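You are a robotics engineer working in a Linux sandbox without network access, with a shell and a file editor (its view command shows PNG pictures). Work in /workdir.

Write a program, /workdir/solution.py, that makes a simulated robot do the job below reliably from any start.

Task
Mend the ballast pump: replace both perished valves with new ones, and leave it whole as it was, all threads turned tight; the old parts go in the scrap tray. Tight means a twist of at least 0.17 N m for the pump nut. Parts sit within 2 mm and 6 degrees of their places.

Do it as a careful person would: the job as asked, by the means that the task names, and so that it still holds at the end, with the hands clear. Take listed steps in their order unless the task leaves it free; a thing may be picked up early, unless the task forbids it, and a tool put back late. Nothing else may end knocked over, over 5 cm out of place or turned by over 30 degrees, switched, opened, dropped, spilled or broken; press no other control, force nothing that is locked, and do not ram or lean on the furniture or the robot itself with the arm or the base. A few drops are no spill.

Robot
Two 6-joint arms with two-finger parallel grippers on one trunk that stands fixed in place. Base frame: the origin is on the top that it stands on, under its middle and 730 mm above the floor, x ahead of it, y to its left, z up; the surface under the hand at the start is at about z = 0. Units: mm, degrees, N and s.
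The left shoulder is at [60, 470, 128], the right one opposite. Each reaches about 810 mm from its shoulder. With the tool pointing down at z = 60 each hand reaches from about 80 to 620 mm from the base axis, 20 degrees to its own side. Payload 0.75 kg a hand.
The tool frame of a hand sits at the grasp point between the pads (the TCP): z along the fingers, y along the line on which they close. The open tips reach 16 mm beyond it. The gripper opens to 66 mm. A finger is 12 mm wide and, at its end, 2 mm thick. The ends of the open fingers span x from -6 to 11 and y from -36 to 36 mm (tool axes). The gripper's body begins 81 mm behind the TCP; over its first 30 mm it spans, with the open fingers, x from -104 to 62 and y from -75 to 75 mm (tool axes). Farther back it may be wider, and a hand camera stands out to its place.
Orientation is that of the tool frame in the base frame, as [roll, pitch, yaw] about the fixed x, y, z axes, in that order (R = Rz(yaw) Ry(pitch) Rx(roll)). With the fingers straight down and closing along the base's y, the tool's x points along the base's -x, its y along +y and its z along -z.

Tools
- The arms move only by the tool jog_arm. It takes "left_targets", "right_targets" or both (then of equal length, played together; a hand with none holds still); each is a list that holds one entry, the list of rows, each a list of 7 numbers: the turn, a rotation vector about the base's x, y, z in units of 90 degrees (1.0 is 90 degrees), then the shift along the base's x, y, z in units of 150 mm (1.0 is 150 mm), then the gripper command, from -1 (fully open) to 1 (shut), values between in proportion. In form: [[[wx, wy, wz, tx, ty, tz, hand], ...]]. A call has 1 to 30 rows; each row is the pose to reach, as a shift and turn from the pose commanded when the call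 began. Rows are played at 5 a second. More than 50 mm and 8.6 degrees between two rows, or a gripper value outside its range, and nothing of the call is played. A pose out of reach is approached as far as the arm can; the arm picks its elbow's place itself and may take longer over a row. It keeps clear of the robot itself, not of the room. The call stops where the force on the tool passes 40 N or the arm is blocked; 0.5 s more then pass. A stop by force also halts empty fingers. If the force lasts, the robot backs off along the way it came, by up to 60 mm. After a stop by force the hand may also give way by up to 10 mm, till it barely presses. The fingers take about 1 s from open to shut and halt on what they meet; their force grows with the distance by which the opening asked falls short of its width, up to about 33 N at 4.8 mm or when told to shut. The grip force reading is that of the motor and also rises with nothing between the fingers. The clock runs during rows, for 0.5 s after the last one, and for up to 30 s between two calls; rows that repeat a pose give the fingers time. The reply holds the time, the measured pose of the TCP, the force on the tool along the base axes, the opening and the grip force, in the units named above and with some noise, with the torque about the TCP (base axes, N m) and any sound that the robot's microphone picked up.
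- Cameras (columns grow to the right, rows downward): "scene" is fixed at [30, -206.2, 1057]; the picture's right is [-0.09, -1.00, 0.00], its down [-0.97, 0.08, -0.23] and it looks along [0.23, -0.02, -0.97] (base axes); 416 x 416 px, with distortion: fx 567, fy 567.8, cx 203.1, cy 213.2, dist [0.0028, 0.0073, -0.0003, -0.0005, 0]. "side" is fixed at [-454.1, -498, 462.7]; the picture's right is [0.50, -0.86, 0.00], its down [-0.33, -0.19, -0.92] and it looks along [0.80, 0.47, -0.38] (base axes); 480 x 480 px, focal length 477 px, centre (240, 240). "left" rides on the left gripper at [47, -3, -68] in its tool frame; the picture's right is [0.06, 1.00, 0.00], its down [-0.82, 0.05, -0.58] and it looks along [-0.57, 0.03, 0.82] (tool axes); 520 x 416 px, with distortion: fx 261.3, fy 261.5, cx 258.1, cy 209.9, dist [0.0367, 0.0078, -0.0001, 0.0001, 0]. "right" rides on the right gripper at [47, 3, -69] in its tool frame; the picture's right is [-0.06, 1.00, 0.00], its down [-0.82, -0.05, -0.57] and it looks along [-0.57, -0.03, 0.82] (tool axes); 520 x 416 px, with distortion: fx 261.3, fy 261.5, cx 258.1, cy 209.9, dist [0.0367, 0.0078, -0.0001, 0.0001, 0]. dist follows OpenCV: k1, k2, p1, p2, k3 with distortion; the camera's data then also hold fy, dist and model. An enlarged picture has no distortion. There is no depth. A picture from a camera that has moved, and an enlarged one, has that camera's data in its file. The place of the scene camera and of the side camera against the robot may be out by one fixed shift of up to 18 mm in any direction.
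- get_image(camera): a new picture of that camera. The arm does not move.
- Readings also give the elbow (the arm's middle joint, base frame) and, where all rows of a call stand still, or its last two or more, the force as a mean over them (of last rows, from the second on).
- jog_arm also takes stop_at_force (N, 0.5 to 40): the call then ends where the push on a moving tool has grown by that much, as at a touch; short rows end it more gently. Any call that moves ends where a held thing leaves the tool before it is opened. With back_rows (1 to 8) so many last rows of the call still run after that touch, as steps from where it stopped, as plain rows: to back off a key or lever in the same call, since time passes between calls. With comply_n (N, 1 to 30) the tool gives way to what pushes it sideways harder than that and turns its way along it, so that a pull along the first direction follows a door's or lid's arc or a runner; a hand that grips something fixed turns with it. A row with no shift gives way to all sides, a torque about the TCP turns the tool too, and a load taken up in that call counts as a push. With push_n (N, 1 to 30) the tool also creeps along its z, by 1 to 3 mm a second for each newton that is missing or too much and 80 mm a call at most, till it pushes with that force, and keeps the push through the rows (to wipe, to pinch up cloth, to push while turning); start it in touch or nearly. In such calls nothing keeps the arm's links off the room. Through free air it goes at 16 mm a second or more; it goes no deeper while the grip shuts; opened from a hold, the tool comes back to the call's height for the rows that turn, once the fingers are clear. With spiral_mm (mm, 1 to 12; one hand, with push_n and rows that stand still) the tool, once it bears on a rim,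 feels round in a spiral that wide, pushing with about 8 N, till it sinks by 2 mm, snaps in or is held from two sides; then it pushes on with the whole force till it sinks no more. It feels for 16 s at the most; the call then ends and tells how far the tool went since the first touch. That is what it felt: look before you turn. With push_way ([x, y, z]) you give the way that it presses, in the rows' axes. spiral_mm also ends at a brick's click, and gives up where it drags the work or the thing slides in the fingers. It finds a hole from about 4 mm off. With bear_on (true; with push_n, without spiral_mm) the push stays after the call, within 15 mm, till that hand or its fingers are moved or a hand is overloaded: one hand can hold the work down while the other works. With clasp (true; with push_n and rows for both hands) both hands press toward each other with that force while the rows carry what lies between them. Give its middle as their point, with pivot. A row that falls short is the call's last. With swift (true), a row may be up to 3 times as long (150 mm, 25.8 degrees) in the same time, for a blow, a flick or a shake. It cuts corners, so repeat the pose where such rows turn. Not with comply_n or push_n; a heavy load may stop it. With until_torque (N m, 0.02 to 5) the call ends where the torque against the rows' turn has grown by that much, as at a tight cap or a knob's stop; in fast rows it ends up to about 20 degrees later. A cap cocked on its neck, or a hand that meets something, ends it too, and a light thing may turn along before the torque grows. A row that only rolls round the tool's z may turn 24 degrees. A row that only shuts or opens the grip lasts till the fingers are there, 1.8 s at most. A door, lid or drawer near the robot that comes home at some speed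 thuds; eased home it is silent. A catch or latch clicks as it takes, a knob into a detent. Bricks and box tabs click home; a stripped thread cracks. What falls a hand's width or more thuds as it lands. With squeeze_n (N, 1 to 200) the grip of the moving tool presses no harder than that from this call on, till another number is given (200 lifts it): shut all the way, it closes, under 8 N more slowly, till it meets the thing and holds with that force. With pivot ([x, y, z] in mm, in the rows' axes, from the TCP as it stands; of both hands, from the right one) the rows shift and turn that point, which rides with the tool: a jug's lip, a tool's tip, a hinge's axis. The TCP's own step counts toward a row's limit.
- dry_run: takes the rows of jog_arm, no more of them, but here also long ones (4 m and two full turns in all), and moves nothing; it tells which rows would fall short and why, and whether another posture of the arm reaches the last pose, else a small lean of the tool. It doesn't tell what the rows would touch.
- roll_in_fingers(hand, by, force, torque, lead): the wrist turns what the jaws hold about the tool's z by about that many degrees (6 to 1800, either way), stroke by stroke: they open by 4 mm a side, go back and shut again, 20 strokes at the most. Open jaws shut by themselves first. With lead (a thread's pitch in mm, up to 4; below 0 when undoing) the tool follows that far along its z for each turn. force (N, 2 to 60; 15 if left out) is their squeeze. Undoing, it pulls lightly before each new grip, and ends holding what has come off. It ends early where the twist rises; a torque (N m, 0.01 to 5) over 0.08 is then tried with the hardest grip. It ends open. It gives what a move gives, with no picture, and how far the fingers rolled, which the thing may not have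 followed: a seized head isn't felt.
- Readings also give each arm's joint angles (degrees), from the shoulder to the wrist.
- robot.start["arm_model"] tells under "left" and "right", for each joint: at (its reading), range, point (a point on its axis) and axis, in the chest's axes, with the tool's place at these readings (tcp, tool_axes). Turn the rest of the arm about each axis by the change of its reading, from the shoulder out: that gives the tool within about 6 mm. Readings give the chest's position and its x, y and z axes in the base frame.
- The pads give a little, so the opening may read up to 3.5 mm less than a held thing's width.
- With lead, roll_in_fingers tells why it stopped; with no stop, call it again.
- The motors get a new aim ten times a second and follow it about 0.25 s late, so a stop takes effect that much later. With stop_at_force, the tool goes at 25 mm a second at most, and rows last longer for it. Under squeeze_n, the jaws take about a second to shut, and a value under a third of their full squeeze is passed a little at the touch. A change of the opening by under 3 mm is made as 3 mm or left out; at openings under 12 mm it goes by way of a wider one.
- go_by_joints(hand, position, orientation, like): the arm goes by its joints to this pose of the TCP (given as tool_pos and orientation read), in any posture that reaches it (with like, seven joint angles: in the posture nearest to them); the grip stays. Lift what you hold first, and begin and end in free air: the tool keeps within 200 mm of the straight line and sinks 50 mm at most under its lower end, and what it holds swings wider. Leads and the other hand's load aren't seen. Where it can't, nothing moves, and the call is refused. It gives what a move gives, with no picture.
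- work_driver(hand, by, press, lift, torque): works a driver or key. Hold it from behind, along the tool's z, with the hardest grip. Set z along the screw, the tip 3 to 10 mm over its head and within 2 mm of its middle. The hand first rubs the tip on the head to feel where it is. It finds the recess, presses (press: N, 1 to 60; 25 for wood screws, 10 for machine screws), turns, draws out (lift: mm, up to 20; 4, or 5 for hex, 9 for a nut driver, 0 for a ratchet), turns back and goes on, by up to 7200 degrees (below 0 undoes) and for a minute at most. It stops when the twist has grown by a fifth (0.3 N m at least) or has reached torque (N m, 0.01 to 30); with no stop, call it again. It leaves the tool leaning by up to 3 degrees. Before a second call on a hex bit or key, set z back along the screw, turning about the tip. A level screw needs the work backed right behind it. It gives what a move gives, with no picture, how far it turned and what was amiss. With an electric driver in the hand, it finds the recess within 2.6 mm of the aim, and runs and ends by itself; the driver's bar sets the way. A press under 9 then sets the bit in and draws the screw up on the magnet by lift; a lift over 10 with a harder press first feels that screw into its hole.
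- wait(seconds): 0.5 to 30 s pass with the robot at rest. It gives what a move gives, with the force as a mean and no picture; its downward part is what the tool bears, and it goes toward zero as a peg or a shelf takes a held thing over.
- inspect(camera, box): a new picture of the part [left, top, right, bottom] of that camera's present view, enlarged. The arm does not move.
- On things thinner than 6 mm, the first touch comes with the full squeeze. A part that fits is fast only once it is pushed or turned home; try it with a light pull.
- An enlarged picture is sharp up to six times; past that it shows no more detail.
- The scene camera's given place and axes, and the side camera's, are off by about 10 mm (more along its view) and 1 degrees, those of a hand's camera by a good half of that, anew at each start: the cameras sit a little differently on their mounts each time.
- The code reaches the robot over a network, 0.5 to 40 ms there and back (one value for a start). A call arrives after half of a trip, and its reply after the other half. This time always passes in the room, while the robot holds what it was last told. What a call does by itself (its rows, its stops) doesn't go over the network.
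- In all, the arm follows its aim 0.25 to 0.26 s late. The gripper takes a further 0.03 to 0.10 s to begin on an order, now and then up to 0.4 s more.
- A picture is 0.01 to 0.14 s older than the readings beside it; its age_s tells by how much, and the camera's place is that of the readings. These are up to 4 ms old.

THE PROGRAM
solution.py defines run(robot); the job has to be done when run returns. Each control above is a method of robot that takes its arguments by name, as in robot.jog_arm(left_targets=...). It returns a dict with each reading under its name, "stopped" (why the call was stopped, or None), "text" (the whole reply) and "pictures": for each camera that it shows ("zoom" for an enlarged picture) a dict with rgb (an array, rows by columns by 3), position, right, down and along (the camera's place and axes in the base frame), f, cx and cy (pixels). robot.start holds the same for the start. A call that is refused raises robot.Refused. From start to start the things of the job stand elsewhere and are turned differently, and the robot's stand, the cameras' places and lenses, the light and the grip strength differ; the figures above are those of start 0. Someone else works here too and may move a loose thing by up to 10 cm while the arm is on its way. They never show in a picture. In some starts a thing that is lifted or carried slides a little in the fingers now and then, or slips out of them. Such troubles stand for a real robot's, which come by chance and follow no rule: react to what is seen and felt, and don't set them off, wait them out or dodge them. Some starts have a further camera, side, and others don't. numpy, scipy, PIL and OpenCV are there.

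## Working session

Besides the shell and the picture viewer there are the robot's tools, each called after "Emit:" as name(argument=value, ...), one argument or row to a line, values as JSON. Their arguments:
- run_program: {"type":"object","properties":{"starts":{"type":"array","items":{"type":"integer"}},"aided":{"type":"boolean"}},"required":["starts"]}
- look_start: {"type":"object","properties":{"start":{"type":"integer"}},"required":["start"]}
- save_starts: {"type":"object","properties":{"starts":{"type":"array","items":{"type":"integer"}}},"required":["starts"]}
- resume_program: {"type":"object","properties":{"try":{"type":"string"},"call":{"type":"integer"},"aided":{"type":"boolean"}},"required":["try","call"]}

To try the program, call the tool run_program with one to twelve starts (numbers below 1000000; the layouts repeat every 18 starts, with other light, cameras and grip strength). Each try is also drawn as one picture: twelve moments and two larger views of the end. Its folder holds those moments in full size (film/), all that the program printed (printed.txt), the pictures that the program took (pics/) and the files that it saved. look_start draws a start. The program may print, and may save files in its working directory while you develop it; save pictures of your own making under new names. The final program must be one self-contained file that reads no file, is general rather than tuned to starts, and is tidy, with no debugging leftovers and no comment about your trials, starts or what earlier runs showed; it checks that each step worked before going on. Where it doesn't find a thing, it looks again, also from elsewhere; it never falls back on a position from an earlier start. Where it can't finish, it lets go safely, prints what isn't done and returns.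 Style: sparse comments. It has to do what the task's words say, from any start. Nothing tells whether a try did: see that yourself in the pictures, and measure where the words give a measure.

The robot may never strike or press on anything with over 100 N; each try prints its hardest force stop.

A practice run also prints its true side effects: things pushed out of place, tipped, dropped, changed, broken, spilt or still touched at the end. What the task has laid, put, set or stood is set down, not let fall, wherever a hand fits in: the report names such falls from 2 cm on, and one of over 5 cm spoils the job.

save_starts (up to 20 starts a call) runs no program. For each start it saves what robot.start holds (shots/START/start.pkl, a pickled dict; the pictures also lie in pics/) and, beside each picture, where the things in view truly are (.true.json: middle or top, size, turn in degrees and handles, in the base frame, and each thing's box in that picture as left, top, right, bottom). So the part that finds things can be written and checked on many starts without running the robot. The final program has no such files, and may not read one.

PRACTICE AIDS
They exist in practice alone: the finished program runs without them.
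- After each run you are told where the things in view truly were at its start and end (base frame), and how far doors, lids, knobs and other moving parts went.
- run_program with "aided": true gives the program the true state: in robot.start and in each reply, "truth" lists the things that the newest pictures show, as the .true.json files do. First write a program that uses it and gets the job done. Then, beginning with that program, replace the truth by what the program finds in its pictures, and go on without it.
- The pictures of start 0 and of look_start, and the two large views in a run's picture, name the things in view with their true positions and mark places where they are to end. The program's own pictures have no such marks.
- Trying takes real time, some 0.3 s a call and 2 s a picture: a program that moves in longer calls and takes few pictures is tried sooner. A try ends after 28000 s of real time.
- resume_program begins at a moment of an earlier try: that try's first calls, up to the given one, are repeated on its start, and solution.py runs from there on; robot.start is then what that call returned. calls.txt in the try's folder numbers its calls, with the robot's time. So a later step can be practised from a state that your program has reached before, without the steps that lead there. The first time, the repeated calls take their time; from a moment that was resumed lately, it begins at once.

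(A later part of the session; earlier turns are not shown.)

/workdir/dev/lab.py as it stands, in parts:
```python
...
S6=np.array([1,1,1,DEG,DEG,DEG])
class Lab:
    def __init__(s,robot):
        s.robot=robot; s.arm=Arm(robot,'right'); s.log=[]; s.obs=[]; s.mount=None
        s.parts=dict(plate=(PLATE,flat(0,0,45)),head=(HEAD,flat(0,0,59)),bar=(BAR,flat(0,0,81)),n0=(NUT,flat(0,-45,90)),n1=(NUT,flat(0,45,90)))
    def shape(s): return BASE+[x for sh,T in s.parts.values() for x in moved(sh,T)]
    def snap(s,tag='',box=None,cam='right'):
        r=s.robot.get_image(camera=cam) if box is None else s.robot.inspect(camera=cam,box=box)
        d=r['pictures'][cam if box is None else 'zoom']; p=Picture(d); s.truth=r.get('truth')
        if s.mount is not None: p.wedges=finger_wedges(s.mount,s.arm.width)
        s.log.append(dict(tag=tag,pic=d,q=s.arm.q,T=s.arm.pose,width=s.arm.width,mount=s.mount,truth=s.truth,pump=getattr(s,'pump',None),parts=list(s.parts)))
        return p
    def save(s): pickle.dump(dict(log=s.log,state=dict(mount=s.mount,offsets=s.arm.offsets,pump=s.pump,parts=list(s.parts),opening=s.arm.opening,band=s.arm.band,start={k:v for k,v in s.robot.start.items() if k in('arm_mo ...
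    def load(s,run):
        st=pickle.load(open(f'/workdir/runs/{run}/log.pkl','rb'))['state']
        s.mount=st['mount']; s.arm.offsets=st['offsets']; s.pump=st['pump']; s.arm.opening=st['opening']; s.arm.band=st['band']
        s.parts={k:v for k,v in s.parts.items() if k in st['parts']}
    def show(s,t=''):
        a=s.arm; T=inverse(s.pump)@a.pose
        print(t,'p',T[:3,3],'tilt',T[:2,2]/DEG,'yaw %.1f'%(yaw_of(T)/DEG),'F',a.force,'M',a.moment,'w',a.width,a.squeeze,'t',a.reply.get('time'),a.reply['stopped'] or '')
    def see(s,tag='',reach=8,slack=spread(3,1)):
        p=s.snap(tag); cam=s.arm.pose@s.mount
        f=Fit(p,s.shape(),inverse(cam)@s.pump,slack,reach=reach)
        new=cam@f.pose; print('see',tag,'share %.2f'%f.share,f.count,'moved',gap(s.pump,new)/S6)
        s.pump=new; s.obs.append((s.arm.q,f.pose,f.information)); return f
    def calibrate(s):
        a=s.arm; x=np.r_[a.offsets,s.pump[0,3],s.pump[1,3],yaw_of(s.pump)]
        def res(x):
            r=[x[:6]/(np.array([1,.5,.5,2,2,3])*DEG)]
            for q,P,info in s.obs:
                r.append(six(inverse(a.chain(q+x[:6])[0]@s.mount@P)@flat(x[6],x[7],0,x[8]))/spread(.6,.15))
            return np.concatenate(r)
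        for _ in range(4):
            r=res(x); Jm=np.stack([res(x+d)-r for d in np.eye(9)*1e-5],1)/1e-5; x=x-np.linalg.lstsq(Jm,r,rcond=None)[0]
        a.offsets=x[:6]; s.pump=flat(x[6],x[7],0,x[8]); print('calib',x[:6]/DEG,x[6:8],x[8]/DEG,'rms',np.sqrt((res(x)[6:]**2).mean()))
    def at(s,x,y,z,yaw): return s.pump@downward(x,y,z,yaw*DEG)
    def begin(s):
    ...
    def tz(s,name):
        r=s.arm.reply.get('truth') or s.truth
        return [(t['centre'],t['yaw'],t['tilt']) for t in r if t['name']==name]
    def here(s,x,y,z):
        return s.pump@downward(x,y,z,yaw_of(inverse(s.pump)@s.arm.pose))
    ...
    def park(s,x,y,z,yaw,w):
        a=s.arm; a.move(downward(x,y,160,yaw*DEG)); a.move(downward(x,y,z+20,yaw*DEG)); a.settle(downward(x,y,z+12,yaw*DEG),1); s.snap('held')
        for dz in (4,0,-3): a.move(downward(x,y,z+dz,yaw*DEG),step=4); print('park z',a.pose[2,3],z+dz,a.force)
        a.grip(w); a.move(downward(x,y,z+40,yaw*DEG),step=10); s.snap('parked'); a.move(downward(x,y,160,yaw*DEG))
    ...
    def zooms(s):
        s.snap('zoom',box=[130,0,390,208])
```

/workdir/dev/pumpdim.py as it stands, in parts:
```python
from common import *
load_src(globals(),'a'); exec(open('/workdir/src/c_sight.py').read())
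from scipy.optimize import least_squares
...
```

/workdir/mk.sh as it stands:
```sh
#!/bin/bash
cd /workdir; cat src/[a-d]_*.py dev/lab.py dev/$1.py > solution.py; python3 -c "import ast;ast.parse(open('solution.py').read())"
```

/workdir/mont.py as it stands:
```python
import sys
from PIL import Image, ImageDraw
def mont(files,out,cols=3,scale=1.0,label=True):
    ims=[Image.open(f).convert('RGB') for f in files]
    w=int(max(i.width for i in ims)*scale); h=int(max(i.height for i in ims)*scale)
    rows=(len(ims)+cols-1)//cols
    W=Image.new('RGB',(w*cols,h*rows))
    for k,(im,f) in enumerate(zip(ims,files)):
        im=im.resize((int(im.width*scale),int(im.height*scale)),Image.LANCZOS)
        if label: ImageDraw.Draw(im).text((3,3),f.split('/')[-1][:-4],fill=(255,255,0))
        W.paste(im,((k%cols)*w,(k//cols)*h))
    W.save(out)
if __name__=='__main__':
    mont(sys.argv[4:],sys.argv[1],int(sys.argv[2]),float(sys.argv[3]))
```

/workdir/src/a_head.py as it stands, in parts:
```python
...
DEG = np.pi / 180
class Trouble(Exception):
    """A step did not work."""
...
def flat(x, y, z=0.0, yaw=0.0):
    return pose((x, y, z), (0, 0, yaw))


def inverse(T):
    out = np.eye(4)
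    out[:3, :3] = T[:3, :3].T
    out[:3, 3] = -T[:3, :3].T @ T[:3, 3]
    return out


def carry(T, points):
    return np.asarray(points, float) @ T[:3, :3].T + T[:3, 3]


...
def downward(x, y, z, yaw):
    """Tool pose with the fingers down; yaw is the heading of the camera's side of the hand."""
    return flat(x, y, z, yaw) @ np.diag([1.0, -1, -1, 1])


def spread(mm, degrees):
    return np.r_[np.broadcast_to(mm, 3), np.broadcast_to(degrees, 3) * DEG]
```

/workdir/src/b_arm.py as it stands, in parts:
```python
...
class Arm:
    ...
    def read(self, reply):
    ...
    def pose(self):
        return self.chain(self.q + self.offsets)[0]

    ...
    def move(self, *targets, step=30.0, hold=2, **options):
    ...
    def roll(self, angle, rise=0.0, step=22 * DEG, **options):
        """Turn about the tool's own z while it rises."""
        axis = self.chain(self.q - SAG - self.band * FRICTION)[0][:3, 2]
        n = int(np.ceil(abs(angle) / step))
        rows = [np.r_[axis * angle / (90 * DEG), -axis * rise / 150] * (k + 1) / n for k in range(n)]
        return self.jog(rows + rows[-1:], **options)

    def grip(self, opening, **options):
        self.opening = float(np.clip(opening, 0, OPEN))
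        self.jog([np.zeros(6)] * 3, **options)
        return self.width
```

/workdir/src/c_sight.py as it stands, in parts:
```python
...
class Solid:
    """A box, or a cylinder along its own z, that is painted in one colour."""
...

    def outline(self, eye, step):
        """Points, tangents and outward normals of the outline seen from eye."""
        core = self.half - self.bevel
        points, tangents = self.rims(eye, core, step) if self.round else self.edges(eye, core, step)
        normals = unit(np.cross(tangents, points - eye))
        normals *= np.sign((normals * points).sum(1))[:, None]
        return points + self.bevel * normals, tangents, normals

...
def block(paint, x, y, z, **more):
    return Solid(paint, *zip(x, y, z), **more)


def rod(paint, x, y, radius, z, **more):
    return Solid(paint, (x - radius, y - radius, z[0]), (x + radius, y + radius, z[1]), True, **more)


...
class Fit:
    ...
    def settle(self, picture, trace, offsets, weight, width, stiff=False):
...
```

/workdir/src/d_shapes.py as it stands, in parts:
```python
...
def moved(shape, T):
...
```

View /workdir/start0/pics/000_scene.png

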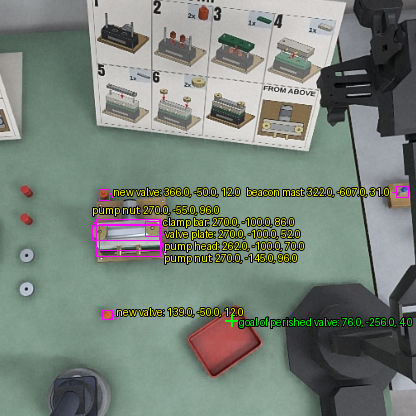

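```bash
cd /workdir && ls shots/0 shots/0/pics && python3 -c "
import json
t=json.load(open('shots/0/pics/000_scene.true.json'))
print(type(t)); 
for x in (t if isinstance(t,list) else t.get('things',t)): print(x)
" | cut -c1-260; python3 mont.py /tmp/all.png 6 0.75 $(for i in $(seq 0 17); do echo shots/$i/pics/000_scene.png; done)
```

```text
shots/0:
pics
start.pkl

shots/0/pics:
000_left.json
000_left.png
000_left.true.json
000_right.json
000_right.png
000_right.true.json
000_scene.json
000_scene.png
000_scene.true.json
000_side.json
000_side.png
000_side.true.json
<class 'dict'>
{'name': 'new valve', 'centre': [366.0, -50.0, 12.0], 'size': [16.0, 16.0, 23.0], 'yaw': 24.0, 'tilt': 0, 'foot_top_z': [0.0, 23.0], 'box': [99, 189, 109, 200]}
{'name': 'new valve', 'centre': [139.0, -50.0, 12.0], 'size': [16.0, 16.0, 23.0], 'yaw': 115.0, 'tilt': 0, 'foot_top_z': [0.0, 23.0], 'box': [102, 310, 112, 319]}
{'name': 'valve plate', 'centre': [270.0, -100.0, 52.0], 'size': [110.0, 42.0, 14.0], 'yaw': -90.0, 'tilt': 0, 'foot_top_z': [45.0, 59.0], 'box': [99, 224, 161, 250]}
{'name': 'pump head', 'centre': [262.0, -100.0, 70.0], 'size': [110.0, 59.0, 22.0], 'yaw': -90.0, 'tilt': 0, 'foot_top_z': [59.0, 81.0], 'box': [96, 219, 160, 256]}
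{'name': 'clamp bar', 'centre': [270.0, -100.0, 86.0], 'size': [110.0, 20.0, 9.0], 'yaw': -90.0, 'tilt': 0, 'foot_top_z': [81.0, 90.0], 'box': [96, 225, 159, 240]}
{'name': 'pump nut', 'centre': [270.0, -55.0, 96.0], 'size': [25.0, 25.0, 13.0], 'yaw': -90.0, 'tilt': 0, 'foot_top_z': [90.0, 103.0], 'box': [92, 225, 107, 240]}
{'name': 'pump nut', 'centre': [270.0, -145.0, 96.0], 'size': [25.0, 25.0, 13.0], 'yaw': -90.0, 'tilt': 0, 'foot_top_z': [90.0, 103.0], 'box': [145, 221, 160, 236]}
{'name': 'scrap tray', 'top': [76.0, -256.0, 4.0], 'size': [96.0, 72.0], 'yaw': 120.0}
{'name': 'large gear', 'centre': [290.0, 446.0, 38.0], 'size': [45.0, 45.0, 64.0], 'yaw': -90.0, 'tilt': 0, 'foot_top_z': [6.0, 70.0]}
{'name': 'large gear', 'centre': [290.0, 524.0, 38.0], 'size': [45.0, 45.0, 64.0], 'yaw': -90.0, 'tilt': 0, 'foot_top_z': [6.0, 70.0]}
{'name': 'gear holder', 'centre': [290.0, 485.0, 10.0], 'size': [136.0, 48.0, 20.0], 'yaw': -90.0, 'tilt': 0, 'foot_top_z': [0.0, 20.0]}
{'name': 'beacon mast', 'centre': [322.0, -607.0, 31.0], 'size': [11.0, 11.0, 54.0], 'yaw': -90.0, 'tilt': 0, 'foot_top_z': [4.0, 58.0], 'box': [396, 186, 408, 197]}
{'name': 'snorkel mast', 'centre': [322.0, -645.0, 34.0], 'size': [13.0, 13.0, 60.0], 'yaw': -90.0, 'tilt': 0, 'foot_top_z': [4.0, 64.0]}
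{'name': 'bronze bush', 'centre': [185.0, 350.0, 8.0], 'size': [17.0, 17.0, 15.0], 'yaw': -90.0, 'tilt': 0, 'foot_top_z': [0.0, 15.0]}
{'name': 'periscope', 'centre': [322.0, -683.0, 45.0], 'size': [9.0, 9.0, 82.0], 'yaw': -90.0, 'tilt': 0, 'foot_top_z': [4.0, 86.0]}
{'name': 'bearing bar', 'centre': [410.0, 290.0, 17.0], 'size': [194.0, 26.0, 8.0], 'yaw': -90.0, 'tilt': 0, 'foot_top_z': [13.0, 21.0]}
```

View /tmp/all.png

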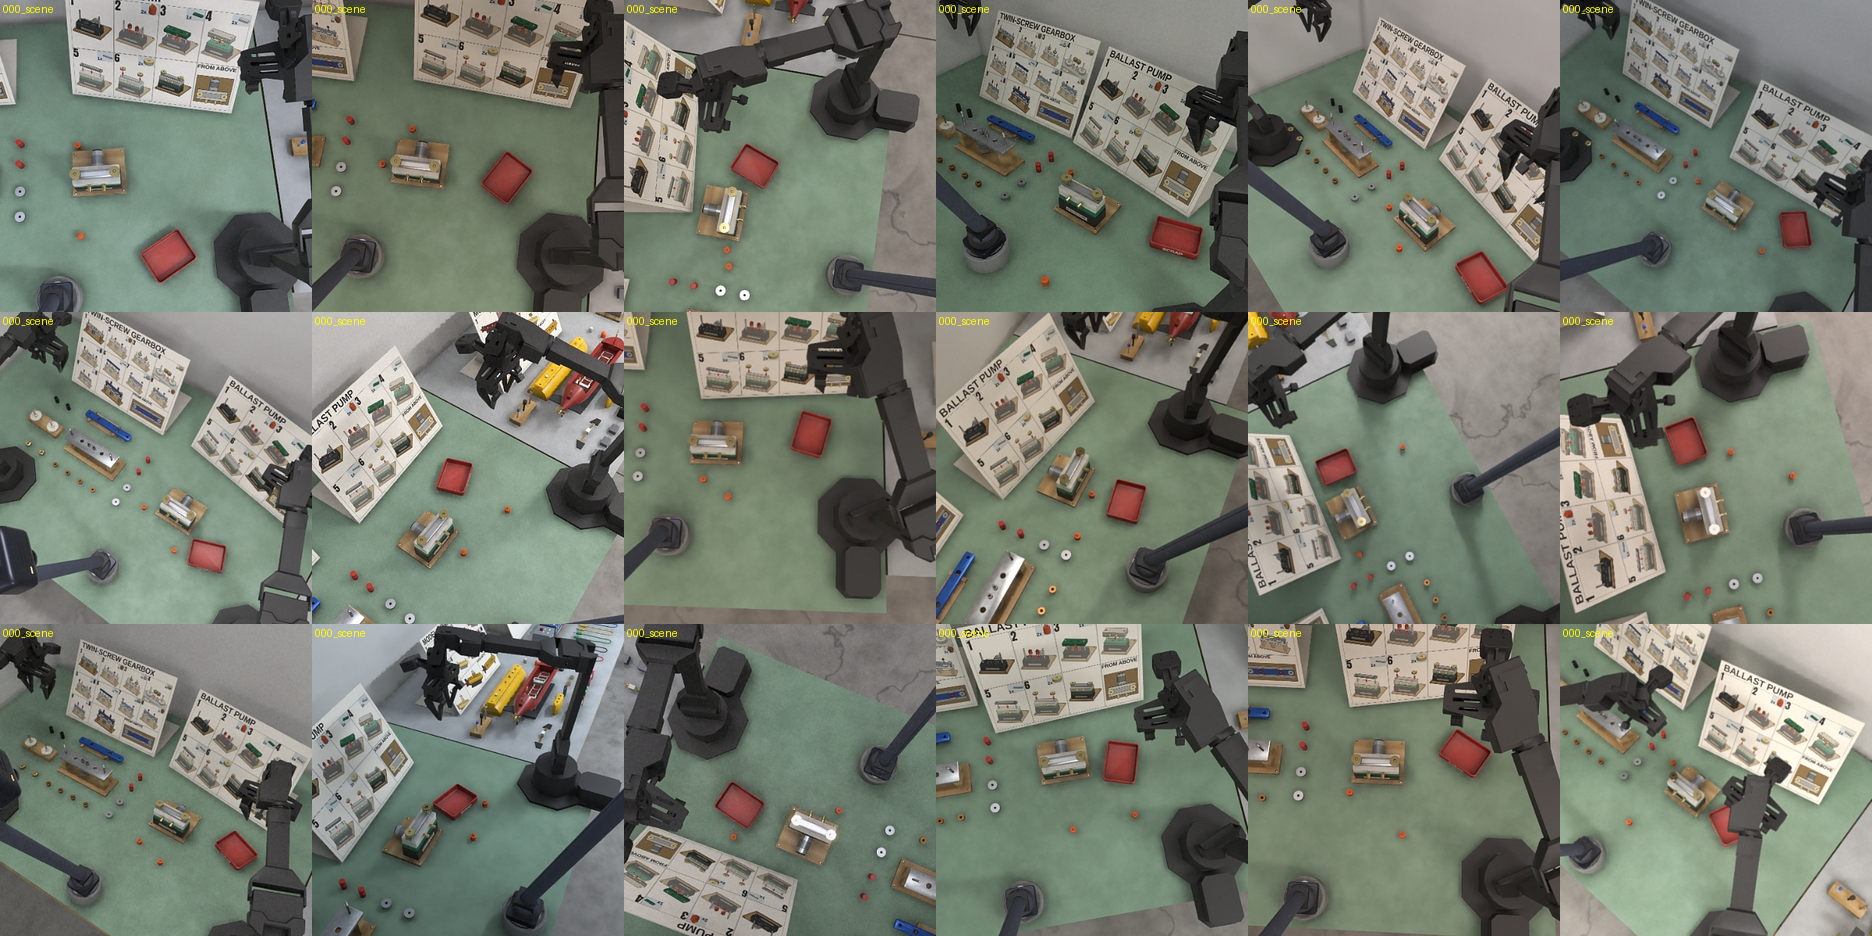

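```bash
cd /workdir && ls shots/*/pics/000_side.png | wc -l; python3 mont.py /tmp/side.png 3 1.2 $(ls shots/*/pics/000_side.png | head -6)
```

```text
18
```

View /tmp/side.png

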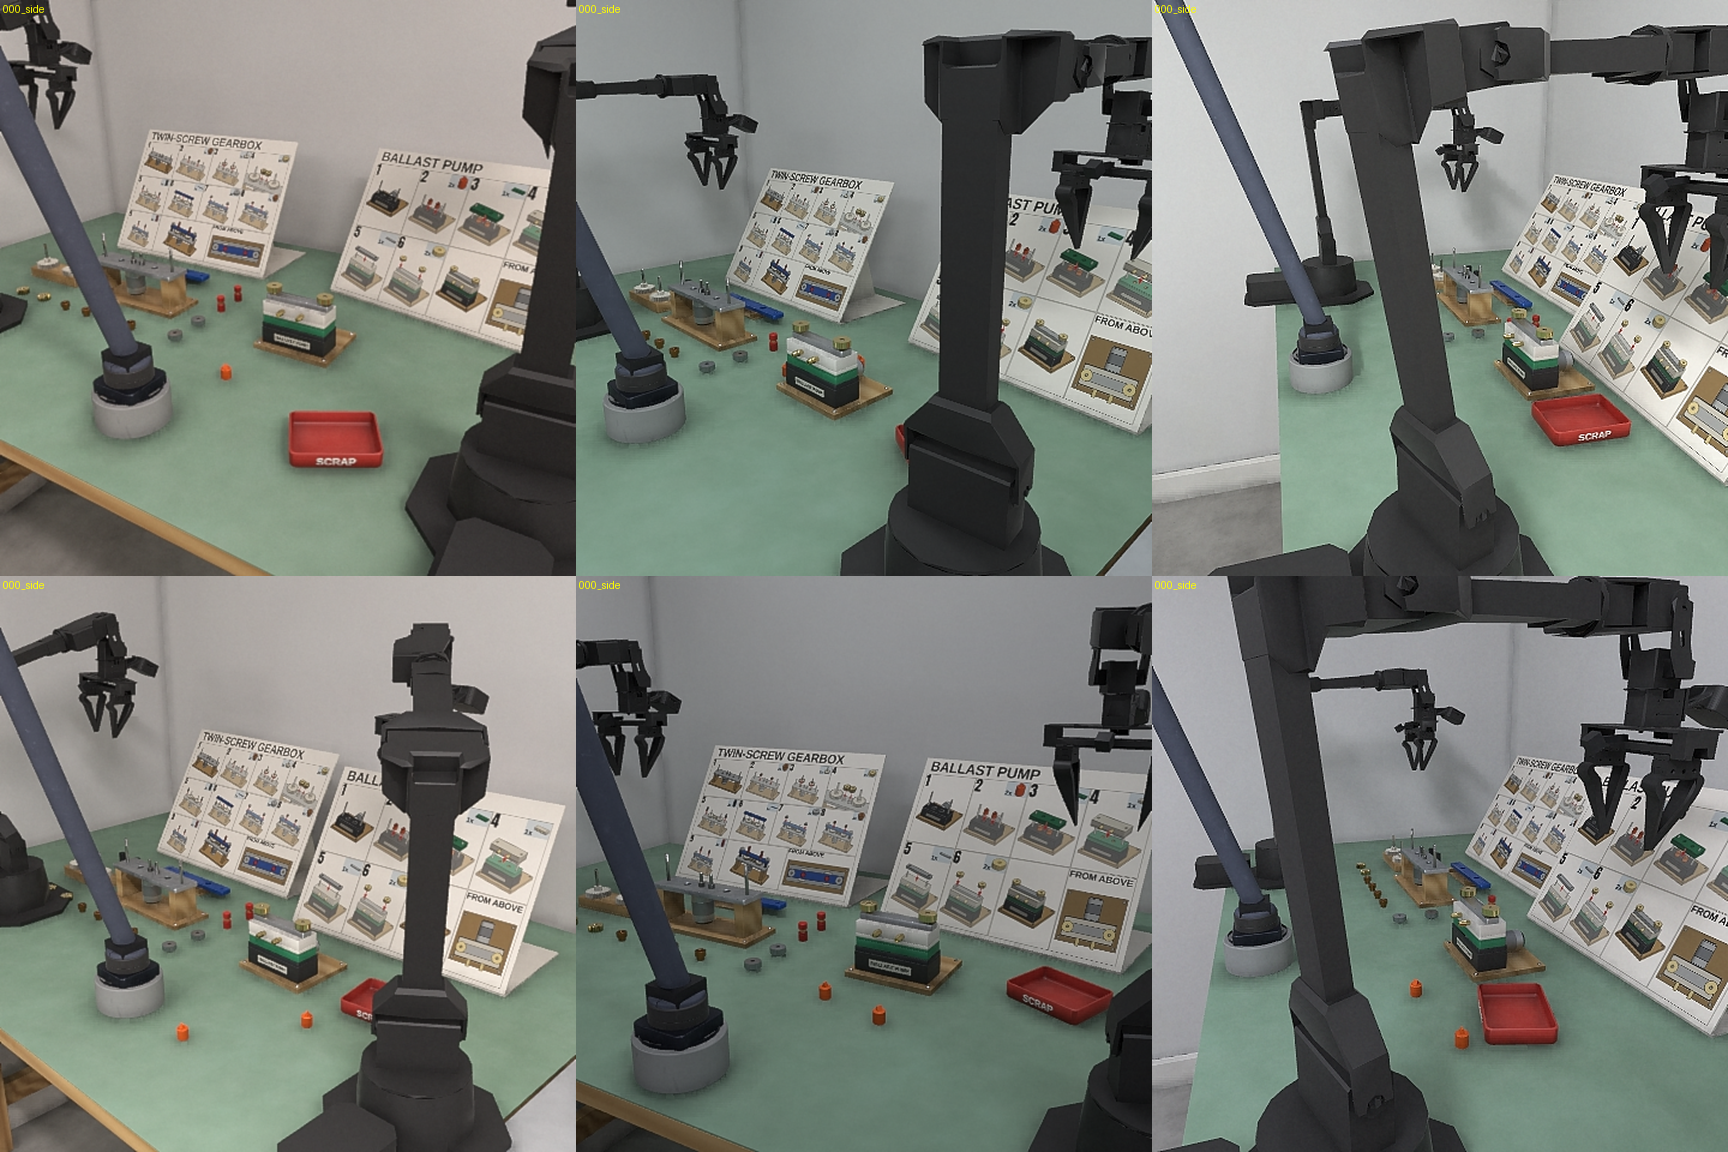

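```bash
cd /workdir && cat > dev/layouts.py <<'E'
import json,glob
def things(i):
    out={}
    for f in glob.glob(f'/workdir/shots/{i}/pics/*.true.json'):
        t=json.load(open(f)); t=t.get('things',t)
        for x in t:
            c=x.get('centre') or x.get('top')
            out[(x['name'],tuple(c))]=x
    return list(out.values())
if __name__=='__main__':
  for i in range(18):
    T=things(i); g=lambda n:[(int(c[0]),int(c[1]))+((int(x['yaw']),) if n!='valve plate' else ()) for x in T if n in x['name'] for c in [x.get('centre') or x.get('top')]]
    print(i,'pump',g('valve plate'),'valves',g('new valve'),'tray',g('scrap tray'),'leaf',[l for l in g('leaflet') if -450<l[1]<60])
  print(sorted({x['name'] for i in range(18) for x in things(i)}))
E
python3 dev/layouts.py
```

```text
0 pump [(270, -100)] valves [(366, -50, 24), (139, -50, 115)] tray [(76, -256, 120)] leaf []
1 pump [(220, -100)] valves [(330, -65, 74), (228, -6, 23)] tray [(234, -320, 149), (234, -320, -31)] leaf [(552, -261, -93)]
2 pump [(320, -100)] valves [(312, -7, -90), (298, 33, -105)] tray [(284, -240, -20), (284, -240, 160)] leaf [(555, -276, -80)]
3 pump [(220, -100)] valves [(314, 11, 38), (20, -153, 155)] tray [(286, -325, 106), (286, -325, -74)] leaf []
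4 pump [(220, -100)] valves [(200, 1, -15), (138, -116, 81)] tray [(241, -308, 76), (241, -308, -104)] leaf [(509, -175, -99)]
5 pump [(220, -100)] valves [(252, 28, 114), (184, -264, 17)] tray [(300, -314, -142), (300, -314, 38)] leaf [(492, -213, -88)]
6 pump [(270, -100)] valves [(234, 8, -130), (171, -154, -55)] tray [(215, -248, 112), (215, -248, -68)] leaf [(574, -219, -100)]
7 pump [(320, -100)] valves [(240, -121, 96), (215, -300, 86)] tray [(403, -303, 110), (403, -303, -70)] leaf []
8 pump [(220, -100)] valves [(144, -72, 166), (102, -138, 94)] tray [(275, -347, 165), (275, -347, -15)] leaf [(479, -251, -85)]
9 pump [(270, -150)] valves [(192, -11, -16), (209, -135, 152)] tray [(117, -156, 99)] leaf [(476, -247, -101)]
10 pump [(320, -100)] valves [(111, -211, 58), (376, 23, -164)] tray [(324, -249, 176), (324, -249, -4)] leaf [(519, -206, -93)]
11 pump [(220, -100)] valves [(131, -236, 31), (-10, -136, -104)] tray [(238, -293, 97), (238, -293, -83)] leaf [(477, -181, -87)]
12 pump [(320, -100)] valves [(190, -140, -37), (216, -46, -177)] tray [(351, -317, 67), (351, -317, -113)] leaf []
13 pump [(320, -100)] valves [(217, -302, -103), (200, -173, 131)] tray [(299, -272, 73), (299, -272, -107)] leaf []
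14 pump [(220, -100)] valves [(150, -49, -178), (322, -277, -178)] tray [(240, -296, 79), (240, -296, -101)] leaf [(467, -282, -87)]
15 pump [(320, -150)] valves [(166, -310, 33), (155, -146, -2)] tray [(311, -301, -17), (311, -301, 163)] leaf []
16 pump [(320, -150)] valves [(259, -83, 80), (159, -220, -63)] tray [(375, -371, 57), (375, -371, -123)] leaf [(620, -257, -81)]
17 pump [(320, -100)] valves [(377, 7, -167), (147, -21, 47)] tray [(330, -255, 66), (330, -255, -114)] leaf [(609, -201, -79)]
['bar rest', 'beacon mast', 'bearing bar', 'bronze bush', 'clamp bar', 'drive joint', 'gear holder', 'gearbox nut', 'large gear', 'leaflet', 'new valve', 'periscope', 'pump head', 'pump nut', 'scrap tray', 'snorkel mast', 'valve plate']
```

```bash
cd /workdir && python3 - <<'E'
import re
s=open('src/c_sight.py').read()
s=s.replace('''    def outline(self, eye, step):
''','''    def distance(self, points):
        """Signed distance of points, given in its own axes, from the surface."""
        beyond = abs(points) - self.half
        if self.round:
            beyond = np.stack([np.hypot(points[..., 0], points[..., 1]) - self.half[0], beyond[..., 2]], -1)
        return np.linalg.norm(np.maximum(beyond, 0), axis=-1) + np.minimum(beyond.max(-1), 0)

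    def outline(self, eye, step):
''',1)
open('src/c_sight.py','w').write(s)
E
cat > dev/e6.py <<'E'
class Proxy:
    def __init__(s,robot): s.r=robot; s.start=robot.start; s.Refused=robot.Refused; s.calls=[]
    def __getattr__(s,name):
        def f(**k):
            r=getattr(s.r,name)(**k); s.calls.append((name,k,{a:b for a,b in r.items() if a not in('pictures',)})); return r
        return f
def hull(w):
    g=np.stack(np.meshgrid(np.linspace(-104,62,14),np.linspace(-75,75,13),[-81.]),-1).reshape(-1,3)
    f=[(x,s*(w/2+y),z) for s in(-1,1) for z,xs,ys in((16,(-3,9),(0,2)),(0,(-9,3,12),(0,9)),(-20,(-15,0,16),(0,18)),(-40,(-21,0,19),(0,13,26)),(-60,(-24,0,22),(0,17,34))) for x in xs for y in ys]
    return np.vstack([g,f,[(47+a,b,-55) for a in(-15,15) for b in(-20,20)]])
def clearance(solids,pts):
    return np.min([s.distance(carry(inverse(s.at),pts)).min(-1) for s in solids],0)
def spot(s,foot,z,w):
    foot=np.stack(np.meshgrid(np.linspace(*foot[0],8),np.linspace(*foot[1],6),[12.]),-1).reshape(-1,3)
    xy=np.stack(np.meshgrid(np.arange(40,420,15.),np.arange(-360,0,15.),[0.]),-1).reshape(-1,3); best=[]
    xy=xy[(np.hypot(xy[:,0]-60,xy[:,1]+470)>215)&(xy[:,0]<s.pump[0,3]+20)]
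    for yaw in (-90,-120,-150,180):
        T=downward(0,0,z,yaw*DEG)
        c=np.minimum(clearance(s.obst,carry(T,foot)+xy[:,None]),30); ok=c>8
        h=np.minimum(clearance(s.obst,carry(T,hull(w))+xy[ok][:,None]),25)
        sc=np.minimum(c[ok],h+5)-.02*np.linalg.norm(xy[ok]-s.pump[:3,3],axis=1); k=sc.argmax(); best.append((sc[k],*xy[ok][k][:2],yaw))
    sc,x,y,yaw=max(best); print('spot',sc,x,y,yaw)
    s.obst+=moved([Solid('x',foot.min(0)-(0,0,20),foot.max(0)+(0,0,4))],downward(x,y,z,yaw*DEG))
    return x,y,z,yaw,w
def down(s,f,z):
    a=s.arm; a.settle(f(z+16),.7,3); a.move(f(z+6),step=4); a.move(f(z+1),step=4); a.settle(f(z),.6,2)
def unscrew(s,y,key):
    a=s.arm; a.opening=36
    a.move(s.at(0,y,140,-120)); a.settle(s.at(0,y,135,-120),1); s.see('over',slack=spread((3,3,1),(.2,.2,1))); s.parts.pop(key)
    a.roll(160*DEG-a.q[5]); z=109
    for k in range(14):
        if k==0: down(s,lambda z:s.here(0,y,z),z)
        else: a.settle(s.here(0,y,z),.7,2)
        s.show('ready'); w=a.grip(0); q=a.q[5]
        if not 21<w<26: raise Trouble('width')
        if a.roll(-160*DEG-a.q[5],.9): raise Trouble('stop')
        s.show('rolled %.0f'%((a.q[5]-q)/DEG)); z+=.88; print(s.tz('pump nut'))
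        if k>=7:
            z0=a.pose[2,3]; a.move(s.here(0,y,z+8),step=4); s.show('pull')
            if a.pose[2,3]-z0>5: break
            a.move(s.here(0,y,z),step=4)
        a.grip(34); a.roll(160*DEG-a.q[5])
    a.move(s.here(0,y,150)); s.see('off',slack=spread((3,3,1),(.2,.2,1)))
def lift(s,key,z,w):
    a=s.arm; a.opening=w; a.move(s.at(0,3.3,170,-90)); s.see('over',slack=spread((3,3,1),(.2,.2,1))); s.zooms()
    a.settle(s.at(0,3.3,z+30,-90),.7); s.see('near',slack=spread((3,3,1),(.2,.2,1))); down(s,lambda z:s.at(0,3.3,z,-90),z); s.show('at'); s.snap('at')
    a.grip(0); s.show('grip'); s.snap('grip'); s.parts.pop(key)
    for zz in np.arange(z+10,z+75,10):
        if a.move(s.at(0,3.3,zz,-90),step=4): raise Trouble('stop')
        s.show('up')
    s.snap('up')
def run(robot):
    robot=Proxy(robot); s=Lab(robot); a=s.arm
    try:
        s.begin()
        s.obst=moved([block('x',(-34,82),(-66,66),(0,45)),block('x',(-40,22),(-58,58),(0,104))],s.pump)+[rod('x',0,0,55,(0,60)),rod('x',0,0,42,(0,400)),rod('x',60,-470,130,(0,25)),rod('x',60,-470,85,(0,200))]
        for t in s.truth+robot.start['truth']:
            if t['name']=='new valve': s.obst.append(rod('x',*t['centre'][:2],16,(0,25)))
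            if t['name']=='scrap tray': s.obst+=moved([block('x',(-56,56),(-43,43),(0,23))],flat(*t['top'][:2],0,t['yaw']*DEG))
        P=dict(head=spot(s,((-52,58),(-40,40)),21,58),plate=spot(s,((-52,58),(-32,32)),19,58),bar=spot(s,((-52,58),(-20,20)),18,36),n0=spot(s,((-13,13),(-22,22)),20,40),n1=spot(s,((-13,13),(-22,22)),20,40))
        unscrew(s,-45,'n0'); s.park(*P['n0'])
        unscrew(s,45,'n1'); s.park(*P['n1'])
        lift(s,'bar',98.5,36); s.park(*P['bar'])
        lift(s,'head',80,58); s.park(*P['head'])
        lift(s,'plate',64,58); s.park(*P['plate'])
        a.opening=66
        for x,y,z,yaw in ((0,0,170,-90),(0,0,130,-90),(0,0,170,180),(0,0,125,180),(-40,0,140,180),(0,-40,150,-90),(0,0,150,135),(0,0,150,-135)):
            a.move(s.at(x,y,z,yaw)); s.see('bare',slack=spread((3,3,1),(.2,.2,1))); s.zooms()
        s.snap('scene',cam='scene')
    except Trouble as e: print('TROUBLE',e); s.snap('trouble')
    finally: s.save(); pickle.dump(robot.calls,open('calls.pkl','wb'))
E
./mk.sh e6
```

```text
(no output)
```

Emit:
run_program(
  starts=[12,15,14],
  aided=true,
)

```text
start 12: the program crashed; ended at 16 s after 14 calls; force stops 0; side effects: none; picture: runs/009_start12/film.png
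truly, at the start (base frame, mm): new valve middle [190.0, -140.0, 12.0], turned -37.0 degrees; new valve middle [216.0, -46.0, 12.0], turned -177.0 degrees; valve plate middle [320.0, -100.0, 52.0], turned -90.0 degrees; pump head middle [311.0, -100.0, 70.0], turned -90.0 degrees; clamp bar middle [320.0, -100.0, 86.0], turned -90.0 degrees; pump nut middle [320.0, -55.0, 96.0], turned -90.0 degrees; pump nut middle [320.0, -145.0, 96.0], turned -90.0 degrees; scrap tray top [351.0, -317.0, 4.0], turned 67.0 degrees; large gear middle [340.0, 446.0, 38.0], turned -90.0 degrees; large gear middle [340.0, 524.0, 38.0], turned -90.0 degrees; gear holder middle [340.0, 485.0, 10.0], turned -90.0 degrees; scrap tray middle [351.0, -317.0, 11.0], turned -113.0 degrees; bar rest middle [460.0, 310.0, 7.0], turned -90.0 degrees; bearing bar middle [460.0, 290.0, 17.0], turned -90.0 degrees; bronze bush middle [235.0, 350.0, 8.0], turned -90.0 degrees; leaflet middle [639.0, 320.0, 133.0], turned -90.0 degrees
truly, at the end (base frame, mm): new valve middle [190.0, -140.0, 12.0], turned -37.0 degrees; new valve middle [216.0, -46.0, 12.0], turned -177.0 degrees; valve plate middle [320.0, -100.0, 52.0], turned -90.0 degrees; pump head middle [311.0, -100.0, 70.0], turned -90.0 degrees; clamp bar middle [320.0, -100.0, 86.0], turned -90.0 degrees; pump nut middle [320.0, -55.0, 96.0], turned -90.0 degrees; pump nut middle [320.0, -145.0, 96.0], turned -90.0 degrees; scrap tray top [351.0, -317.0, 4.0], turned 67.0 degrees; large gear middle [340.0, 446.0, 38.0], turned -90.0 degrees; large gear middle [340.0, 524.0, 38.0], turned -90.0 degrees; gear holder middle [340.0, 485.0, 10.0], turned -90.0 degrees; drive joint middle [375.0, 95.0, 15.0], turned -90.0 degrees; gearbox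 nut middle [307.0, 95.0, 7.0], turned -90.0 degrees; gearbox nut middle [245.0, 95.0, 7.0], turned -90.0 degrees; drive joint middle [430.0, 95.0, 15.0], turned -90.0 degrees; bar rest middle [460.0, 310.0, 7.0], turned -90.0 degrees
mount [-7.88  5.15  2.24  0.03 -0.54  0.81] 0.9583333333333334
see c0 share 0.85 125 moved [ 2.73  3.54  3.01  0.06 -0.74 -1.26]
calib [ 0.    0.24  0.18  0.58  0.07 -0.02] [317.23 -95.47] -1.0946318341400532 rms 0.03659137983912368
see c share 0.92 193 moved [-1.9  -0.04 -0.2   0.18  0.26 -0.01]
calib [ 0.    0.21  0.19  0.4   0.12 -1.5 ] [316.38 -96.19] 0.35323923943700974 rms 0.5031467367732863
see c share 0.84 168 moved [ 0.36  0.2  -0.16  0.14 -0.03 -0.02]
calib [ 0.    0.2   0.19  0.38  0.17 -1.41] [316.45 -96.5 ] 0.24909008229763646 rms 0.47546795330107744
see c share 0.90 122 moved [ 0.05  1.05 -0.38  0.38  0.07  0.06]
calib [ 0.    0.18  0.21  0.32  0.23 -1.54] [316.5  -96.94] 0.39164709106964385 rms 0.7077804436723009
Traceback (most recent call last):
  File "solution.py", line 732, in run
    if t['name']=='scrap tray': s.obst+=moved([block('x',(-56,56),(-43,43),(0,23))],flat(*t['top'][:2],0,t['yaw']*DEG))
                                                                                          ~^^^^^^^
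KeyError: 'top'

start 15: the program crashed; ended at 15 s after 14 calls; force stops 0; side effects: none; picture: runs/009_start15/film.png
truly, at the start (base frame, mm): new valve middle [166.0, -310.0, 12.0], turned 33.0 degrees; new valve middle [155.0, -146.0, 12.0], turned -2.0 degrees; valve plate middle [320.0, -150.0, 52.0], turned -90.0 degrees; pump head middle [312.0, -150.0, 70.0], turned -90.0 degrees; clamp bar middle [320.0, -150.0, 86.0], turned -90.0 degrees; pump nut middle [320.0, -105.0, 96.0], turned -90.0 degrees; pump nut middle [320.0, -195.0, 96.0], turned -90.0 degrees; scrap tray top [311.0, -301.0, 4.0], turned -17.0 degrees; large gear middle [340.0, 474.0, 38.0], turned -90.0 degrees; large gear middle [340.0, 396.0, 38.0], turned -90.0 degrees; gear holder middle [340.0, 435.0, 10.0], turned -90.0 degrees; scrap tray middle [311.0, -301.0, 11.0], turned 163.0 degrees; bar rest middle [460.0, 260.0, 7.0], turned -90.0 degrees; bearing bar middle [460.0, 240.0, 17.0], turned -90.0 degrees; bronze bush middle [235.0, 300.0, 8.0], turned -90.0 degrees; leaflet middle [639.0, 270.0, 133.0], turned -90.0 degrees
truly, at the end (base frame, mm): new valve middle [166.0, -310.0, 12.0], turned 33.0 degrees; new valve middle [155.0, -146.0, 12.0], turned -2.0 degrees; valve plate middle [320.0, -150.0, 52.0], turned -90.0 degrees; pump head middle [312.0, -150.0, 70.0], turned -90.0 degrees; clamp bar middle [320.0, -150.0, 86.0], turned -90.0 degrees; pump nut middle [320.0, -105.0, 96.0], turned -90.0 degrees; pump nut middle [320.0, -195.0, 96.0], turned -90.0 degrees; scrap tray top [311.0, -301.0, 4.0], turned -17.0 degrees; large gear middle [340.0, 474.0, 38.0], turned -90.0 degrees; large gear middle [340.0, 396.0, 38.0], turned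 -90.0 degrees; scrap tray middle [311.0, -301.0, 11.0], turned 163.0 degrees; gearbox nut middle [307.0, 45.0, 7.0], turned -90.0 degrees; drive joint middle [375.0, 45.0, 15.0], turned -90.0 degrees; gear holder middle [340.0, 435.0, 10.0], turned -90.0 degrees; gearbox nut middle [245.0, 45.0, 7.0], turned -90.0 degrees; leaflet middle [563.0, -182.0, 133.0], turned -86.0 degrees
mount [ 0.03  0.36  4.43 -0.12  0.76  0.34] 0.9828431372549019
see c0 share 0.89 149 moved [-6.41 11.35  4.79  1.79  0.75 -1.16]
calib [ 0.    0.3   0.25 -1.77  0.32  0.09] [ 321.76 -152.6 ] -1.652419210946194 rms 0.051946319948236314
see c share 0.87 174 moved [-1.58 -0.16 -0.77  0.07  0.3   0.07]
calib [ 0.    0.19  0.31 -1.92  0.3  -1.11] [ 321.13 -153.27] -0.43937781245644264 rms 0.5008753576781347
see c share 0.84 166 moved [-0.04  0.01 -0.7  -0.09  0.15 -0.09]
calib [ 0.    0.13  0.36 -1.94  0.27 -1.18] [ 321.25 -153.35] -0.3981492206818769 rms 0.5245161086441095
see c share 0.90 150 moved [ 0.17  0.72 -0.5   0.28 -0.01  0.13]
calib [ 0.    0.06  0.42 -1.97  0.33 -1.13] [ 321.02 -153.86] -0.41160990352757754 rms 0.6410312056109347
Traceback (most recent call last):
  File "solution.py", line 732, in run
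    if t['name']=='scrap tray': s.obst+=moved([block('x',(-56,56),(-43,43),(0,23))],flat(*t['top'][:2],0,t['yaw']*DEG))
                                                                                          ~^^^^^^^
KeyError: 'top'

start 14: the program crashed; ended at 16 s after 14 calls; force stops 0; side effects: none; picture: runs/009_start14/film.png
truly, at the start (base frame, mm): new valve middle [150.0, -49.0, 12.0], turned -178.0 degrees; new valve middle [322.0, -277.0, 12.0], turned -178.0 degrees; valve plate middle [220.0, -100.0, 52.0], turned -90.0 degrees; pump head middle [212.0, -100.0, 70.0], turned -90.0 degrees; clamp bar middle [220.0, -100.0, 86.0], turned -90.0 degrees; pump nut middle [220.0, -55.0, 96.0], turned -90.0 degrees; pump nut middle [220.0, -145.0, 96.0], turned -90.0 degrees; scrap tray top [240.0, -296.0, 4.0], turned 79.0 degrees; large gear middle [240.0, 446.0, 38.0], turned -90.0 degrees; large gear middle [240.0, 524.0, 38.0], turned -90.0 degrees; gear holder middle [240.0, 485.0, 10.0], turned -90.0 degrees; leaflet middle [467.0, -282.0, 133.0], turned -87.0 degrees; scrap tray middle [240.0, -296.0, 11.0], turned -101.0 degrees; bearing bar middle [360.0, 290.0, 17.0], turned -90.0 degrees; beacon mast middle [272.0, -607.0, 31.0], turned -90.0 degrees; bar rest middle [360.0, 310.0, 7.0], turned -90.0 degrees
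truly, at the end (base frame, mm): new valve middle [150.0, -49.0, 12.0], turned -178.0 degrees; new valve middle [322.0, -277.0, 12.0], turned -178.0 degrees; valve plate middle [220.0, -100.0, 52.0], turned -90.0 degrees; pump head middle [212.0, -100.0, 70.0], turned -90.0 degrees; clamp bar middle [220.0, -100.0, 86.0], turned -90.0 degrees; pump nut middle [220.0, -55.0, 96.0], turned -90.0 degrees; pump nut middle [220.0, -145.0, 96.0], turned -90.0 degrees; scrap tray top [240.0, -296.0, 4.0], turned 79.0 degrees; gearbox nut middle [207.0, 95.0, 7.0], turned -90.0 degrees; drive joint middle [275.0, 95.0, 15.0], turned -90.0 degrees; gearbox nut middle [145.0, 95.0, 7.0], turned -90.0 degrees; drive joint middle [330.0, 95.0, 15.0], turned -90.0 degrees; scrap tray middle [240.0, -296.0, 11.0], turned -101.0 degrees; large gear middle [240.0, 446.0, 38.0], turned -90.0 degrees; large gear middle [240.0, 524.0, 38.0], turned -90.0 degrees; gear holder middle [240.0, 485.0, 10.0], turned -90.0 degrees
mount [ 11.78  -3.32 -11.58   0.02  -0.19   0.55] 0.9583333333333334
see c0 share 0.92 150 moved [-25.01  -7.67   4.02   0.17   4.06   0.39]
calib [ 0.    0.51  0.41 -3.87 -2.3   0.17] [ 231.92 -106.29] -0.5640100508919779 rms 0.13991078926027253
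see c share 0.85 158 moved [ 0.16  0.19 -0.67 -0.01  0.57  0.24]
calib [ 0.    0.39  0.51 -4.11 -2.41 -0.23] [ 233.72 -106.55] -0.06973901782533949 rms 0.882361457158001
see c share 0.84 170 moved [ 0.42  0.34 -0.21 -0.04  0.12  0.04]
calib [ 0.    0.36  0.54 -4.14 -2.44 -0.11] [ 234.14 -106.46] -0.16699643878792864 rms 0.7586504251569761
see c share 0.88 149 moved [ 0.39  0.47 -0.13  0.16 -0.    0.15]
calib [ 0.    0.36  0.54 -4.15 -2.41  0.11] [ 234.23 -106.62] -0.35322002580425915 rms 0.727442533061995
Traceback (most recent call last):
  File "solution.py", line 732, in run
    if t['name']=='scrap tray': s.obst+=moved([block('x',(-56,56),(-43,43),(0,23))],flat(*t['top'][:2],0,t['yaw']*DEG))
                                                                                          ~^^^^^^^
KeyError: 'top'
```

```bash
cd /workdir && sed -i "s/if t\['name'\]=='scrap tray': s.obst/if t['name']=='scrap tray' and 'top' in t: s.obst/" dev/e6.py && sed -i "s/print('see',tag/s.v and print('see',tag/; s/print('calib'/s.v and print('calib'/" dev/lab.py && sed -i "s/^class Lab:/class Lab:\n    v=False/" dev/lab.py && sed -i "s/^    finally: s.save(); pickle/    finally: print('\\\\n'*40); s.save(); pickle/" dev/e6.py && ./mk.sh e6; tail -2 solution.py
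```

```text
    except Trouble as e: print('TROUBLE',e); s.snap('trouble')
    finally: print('\n'*40); s.save(); pickle.dump(robot.calls,open('calls.pkl','wb'))
```

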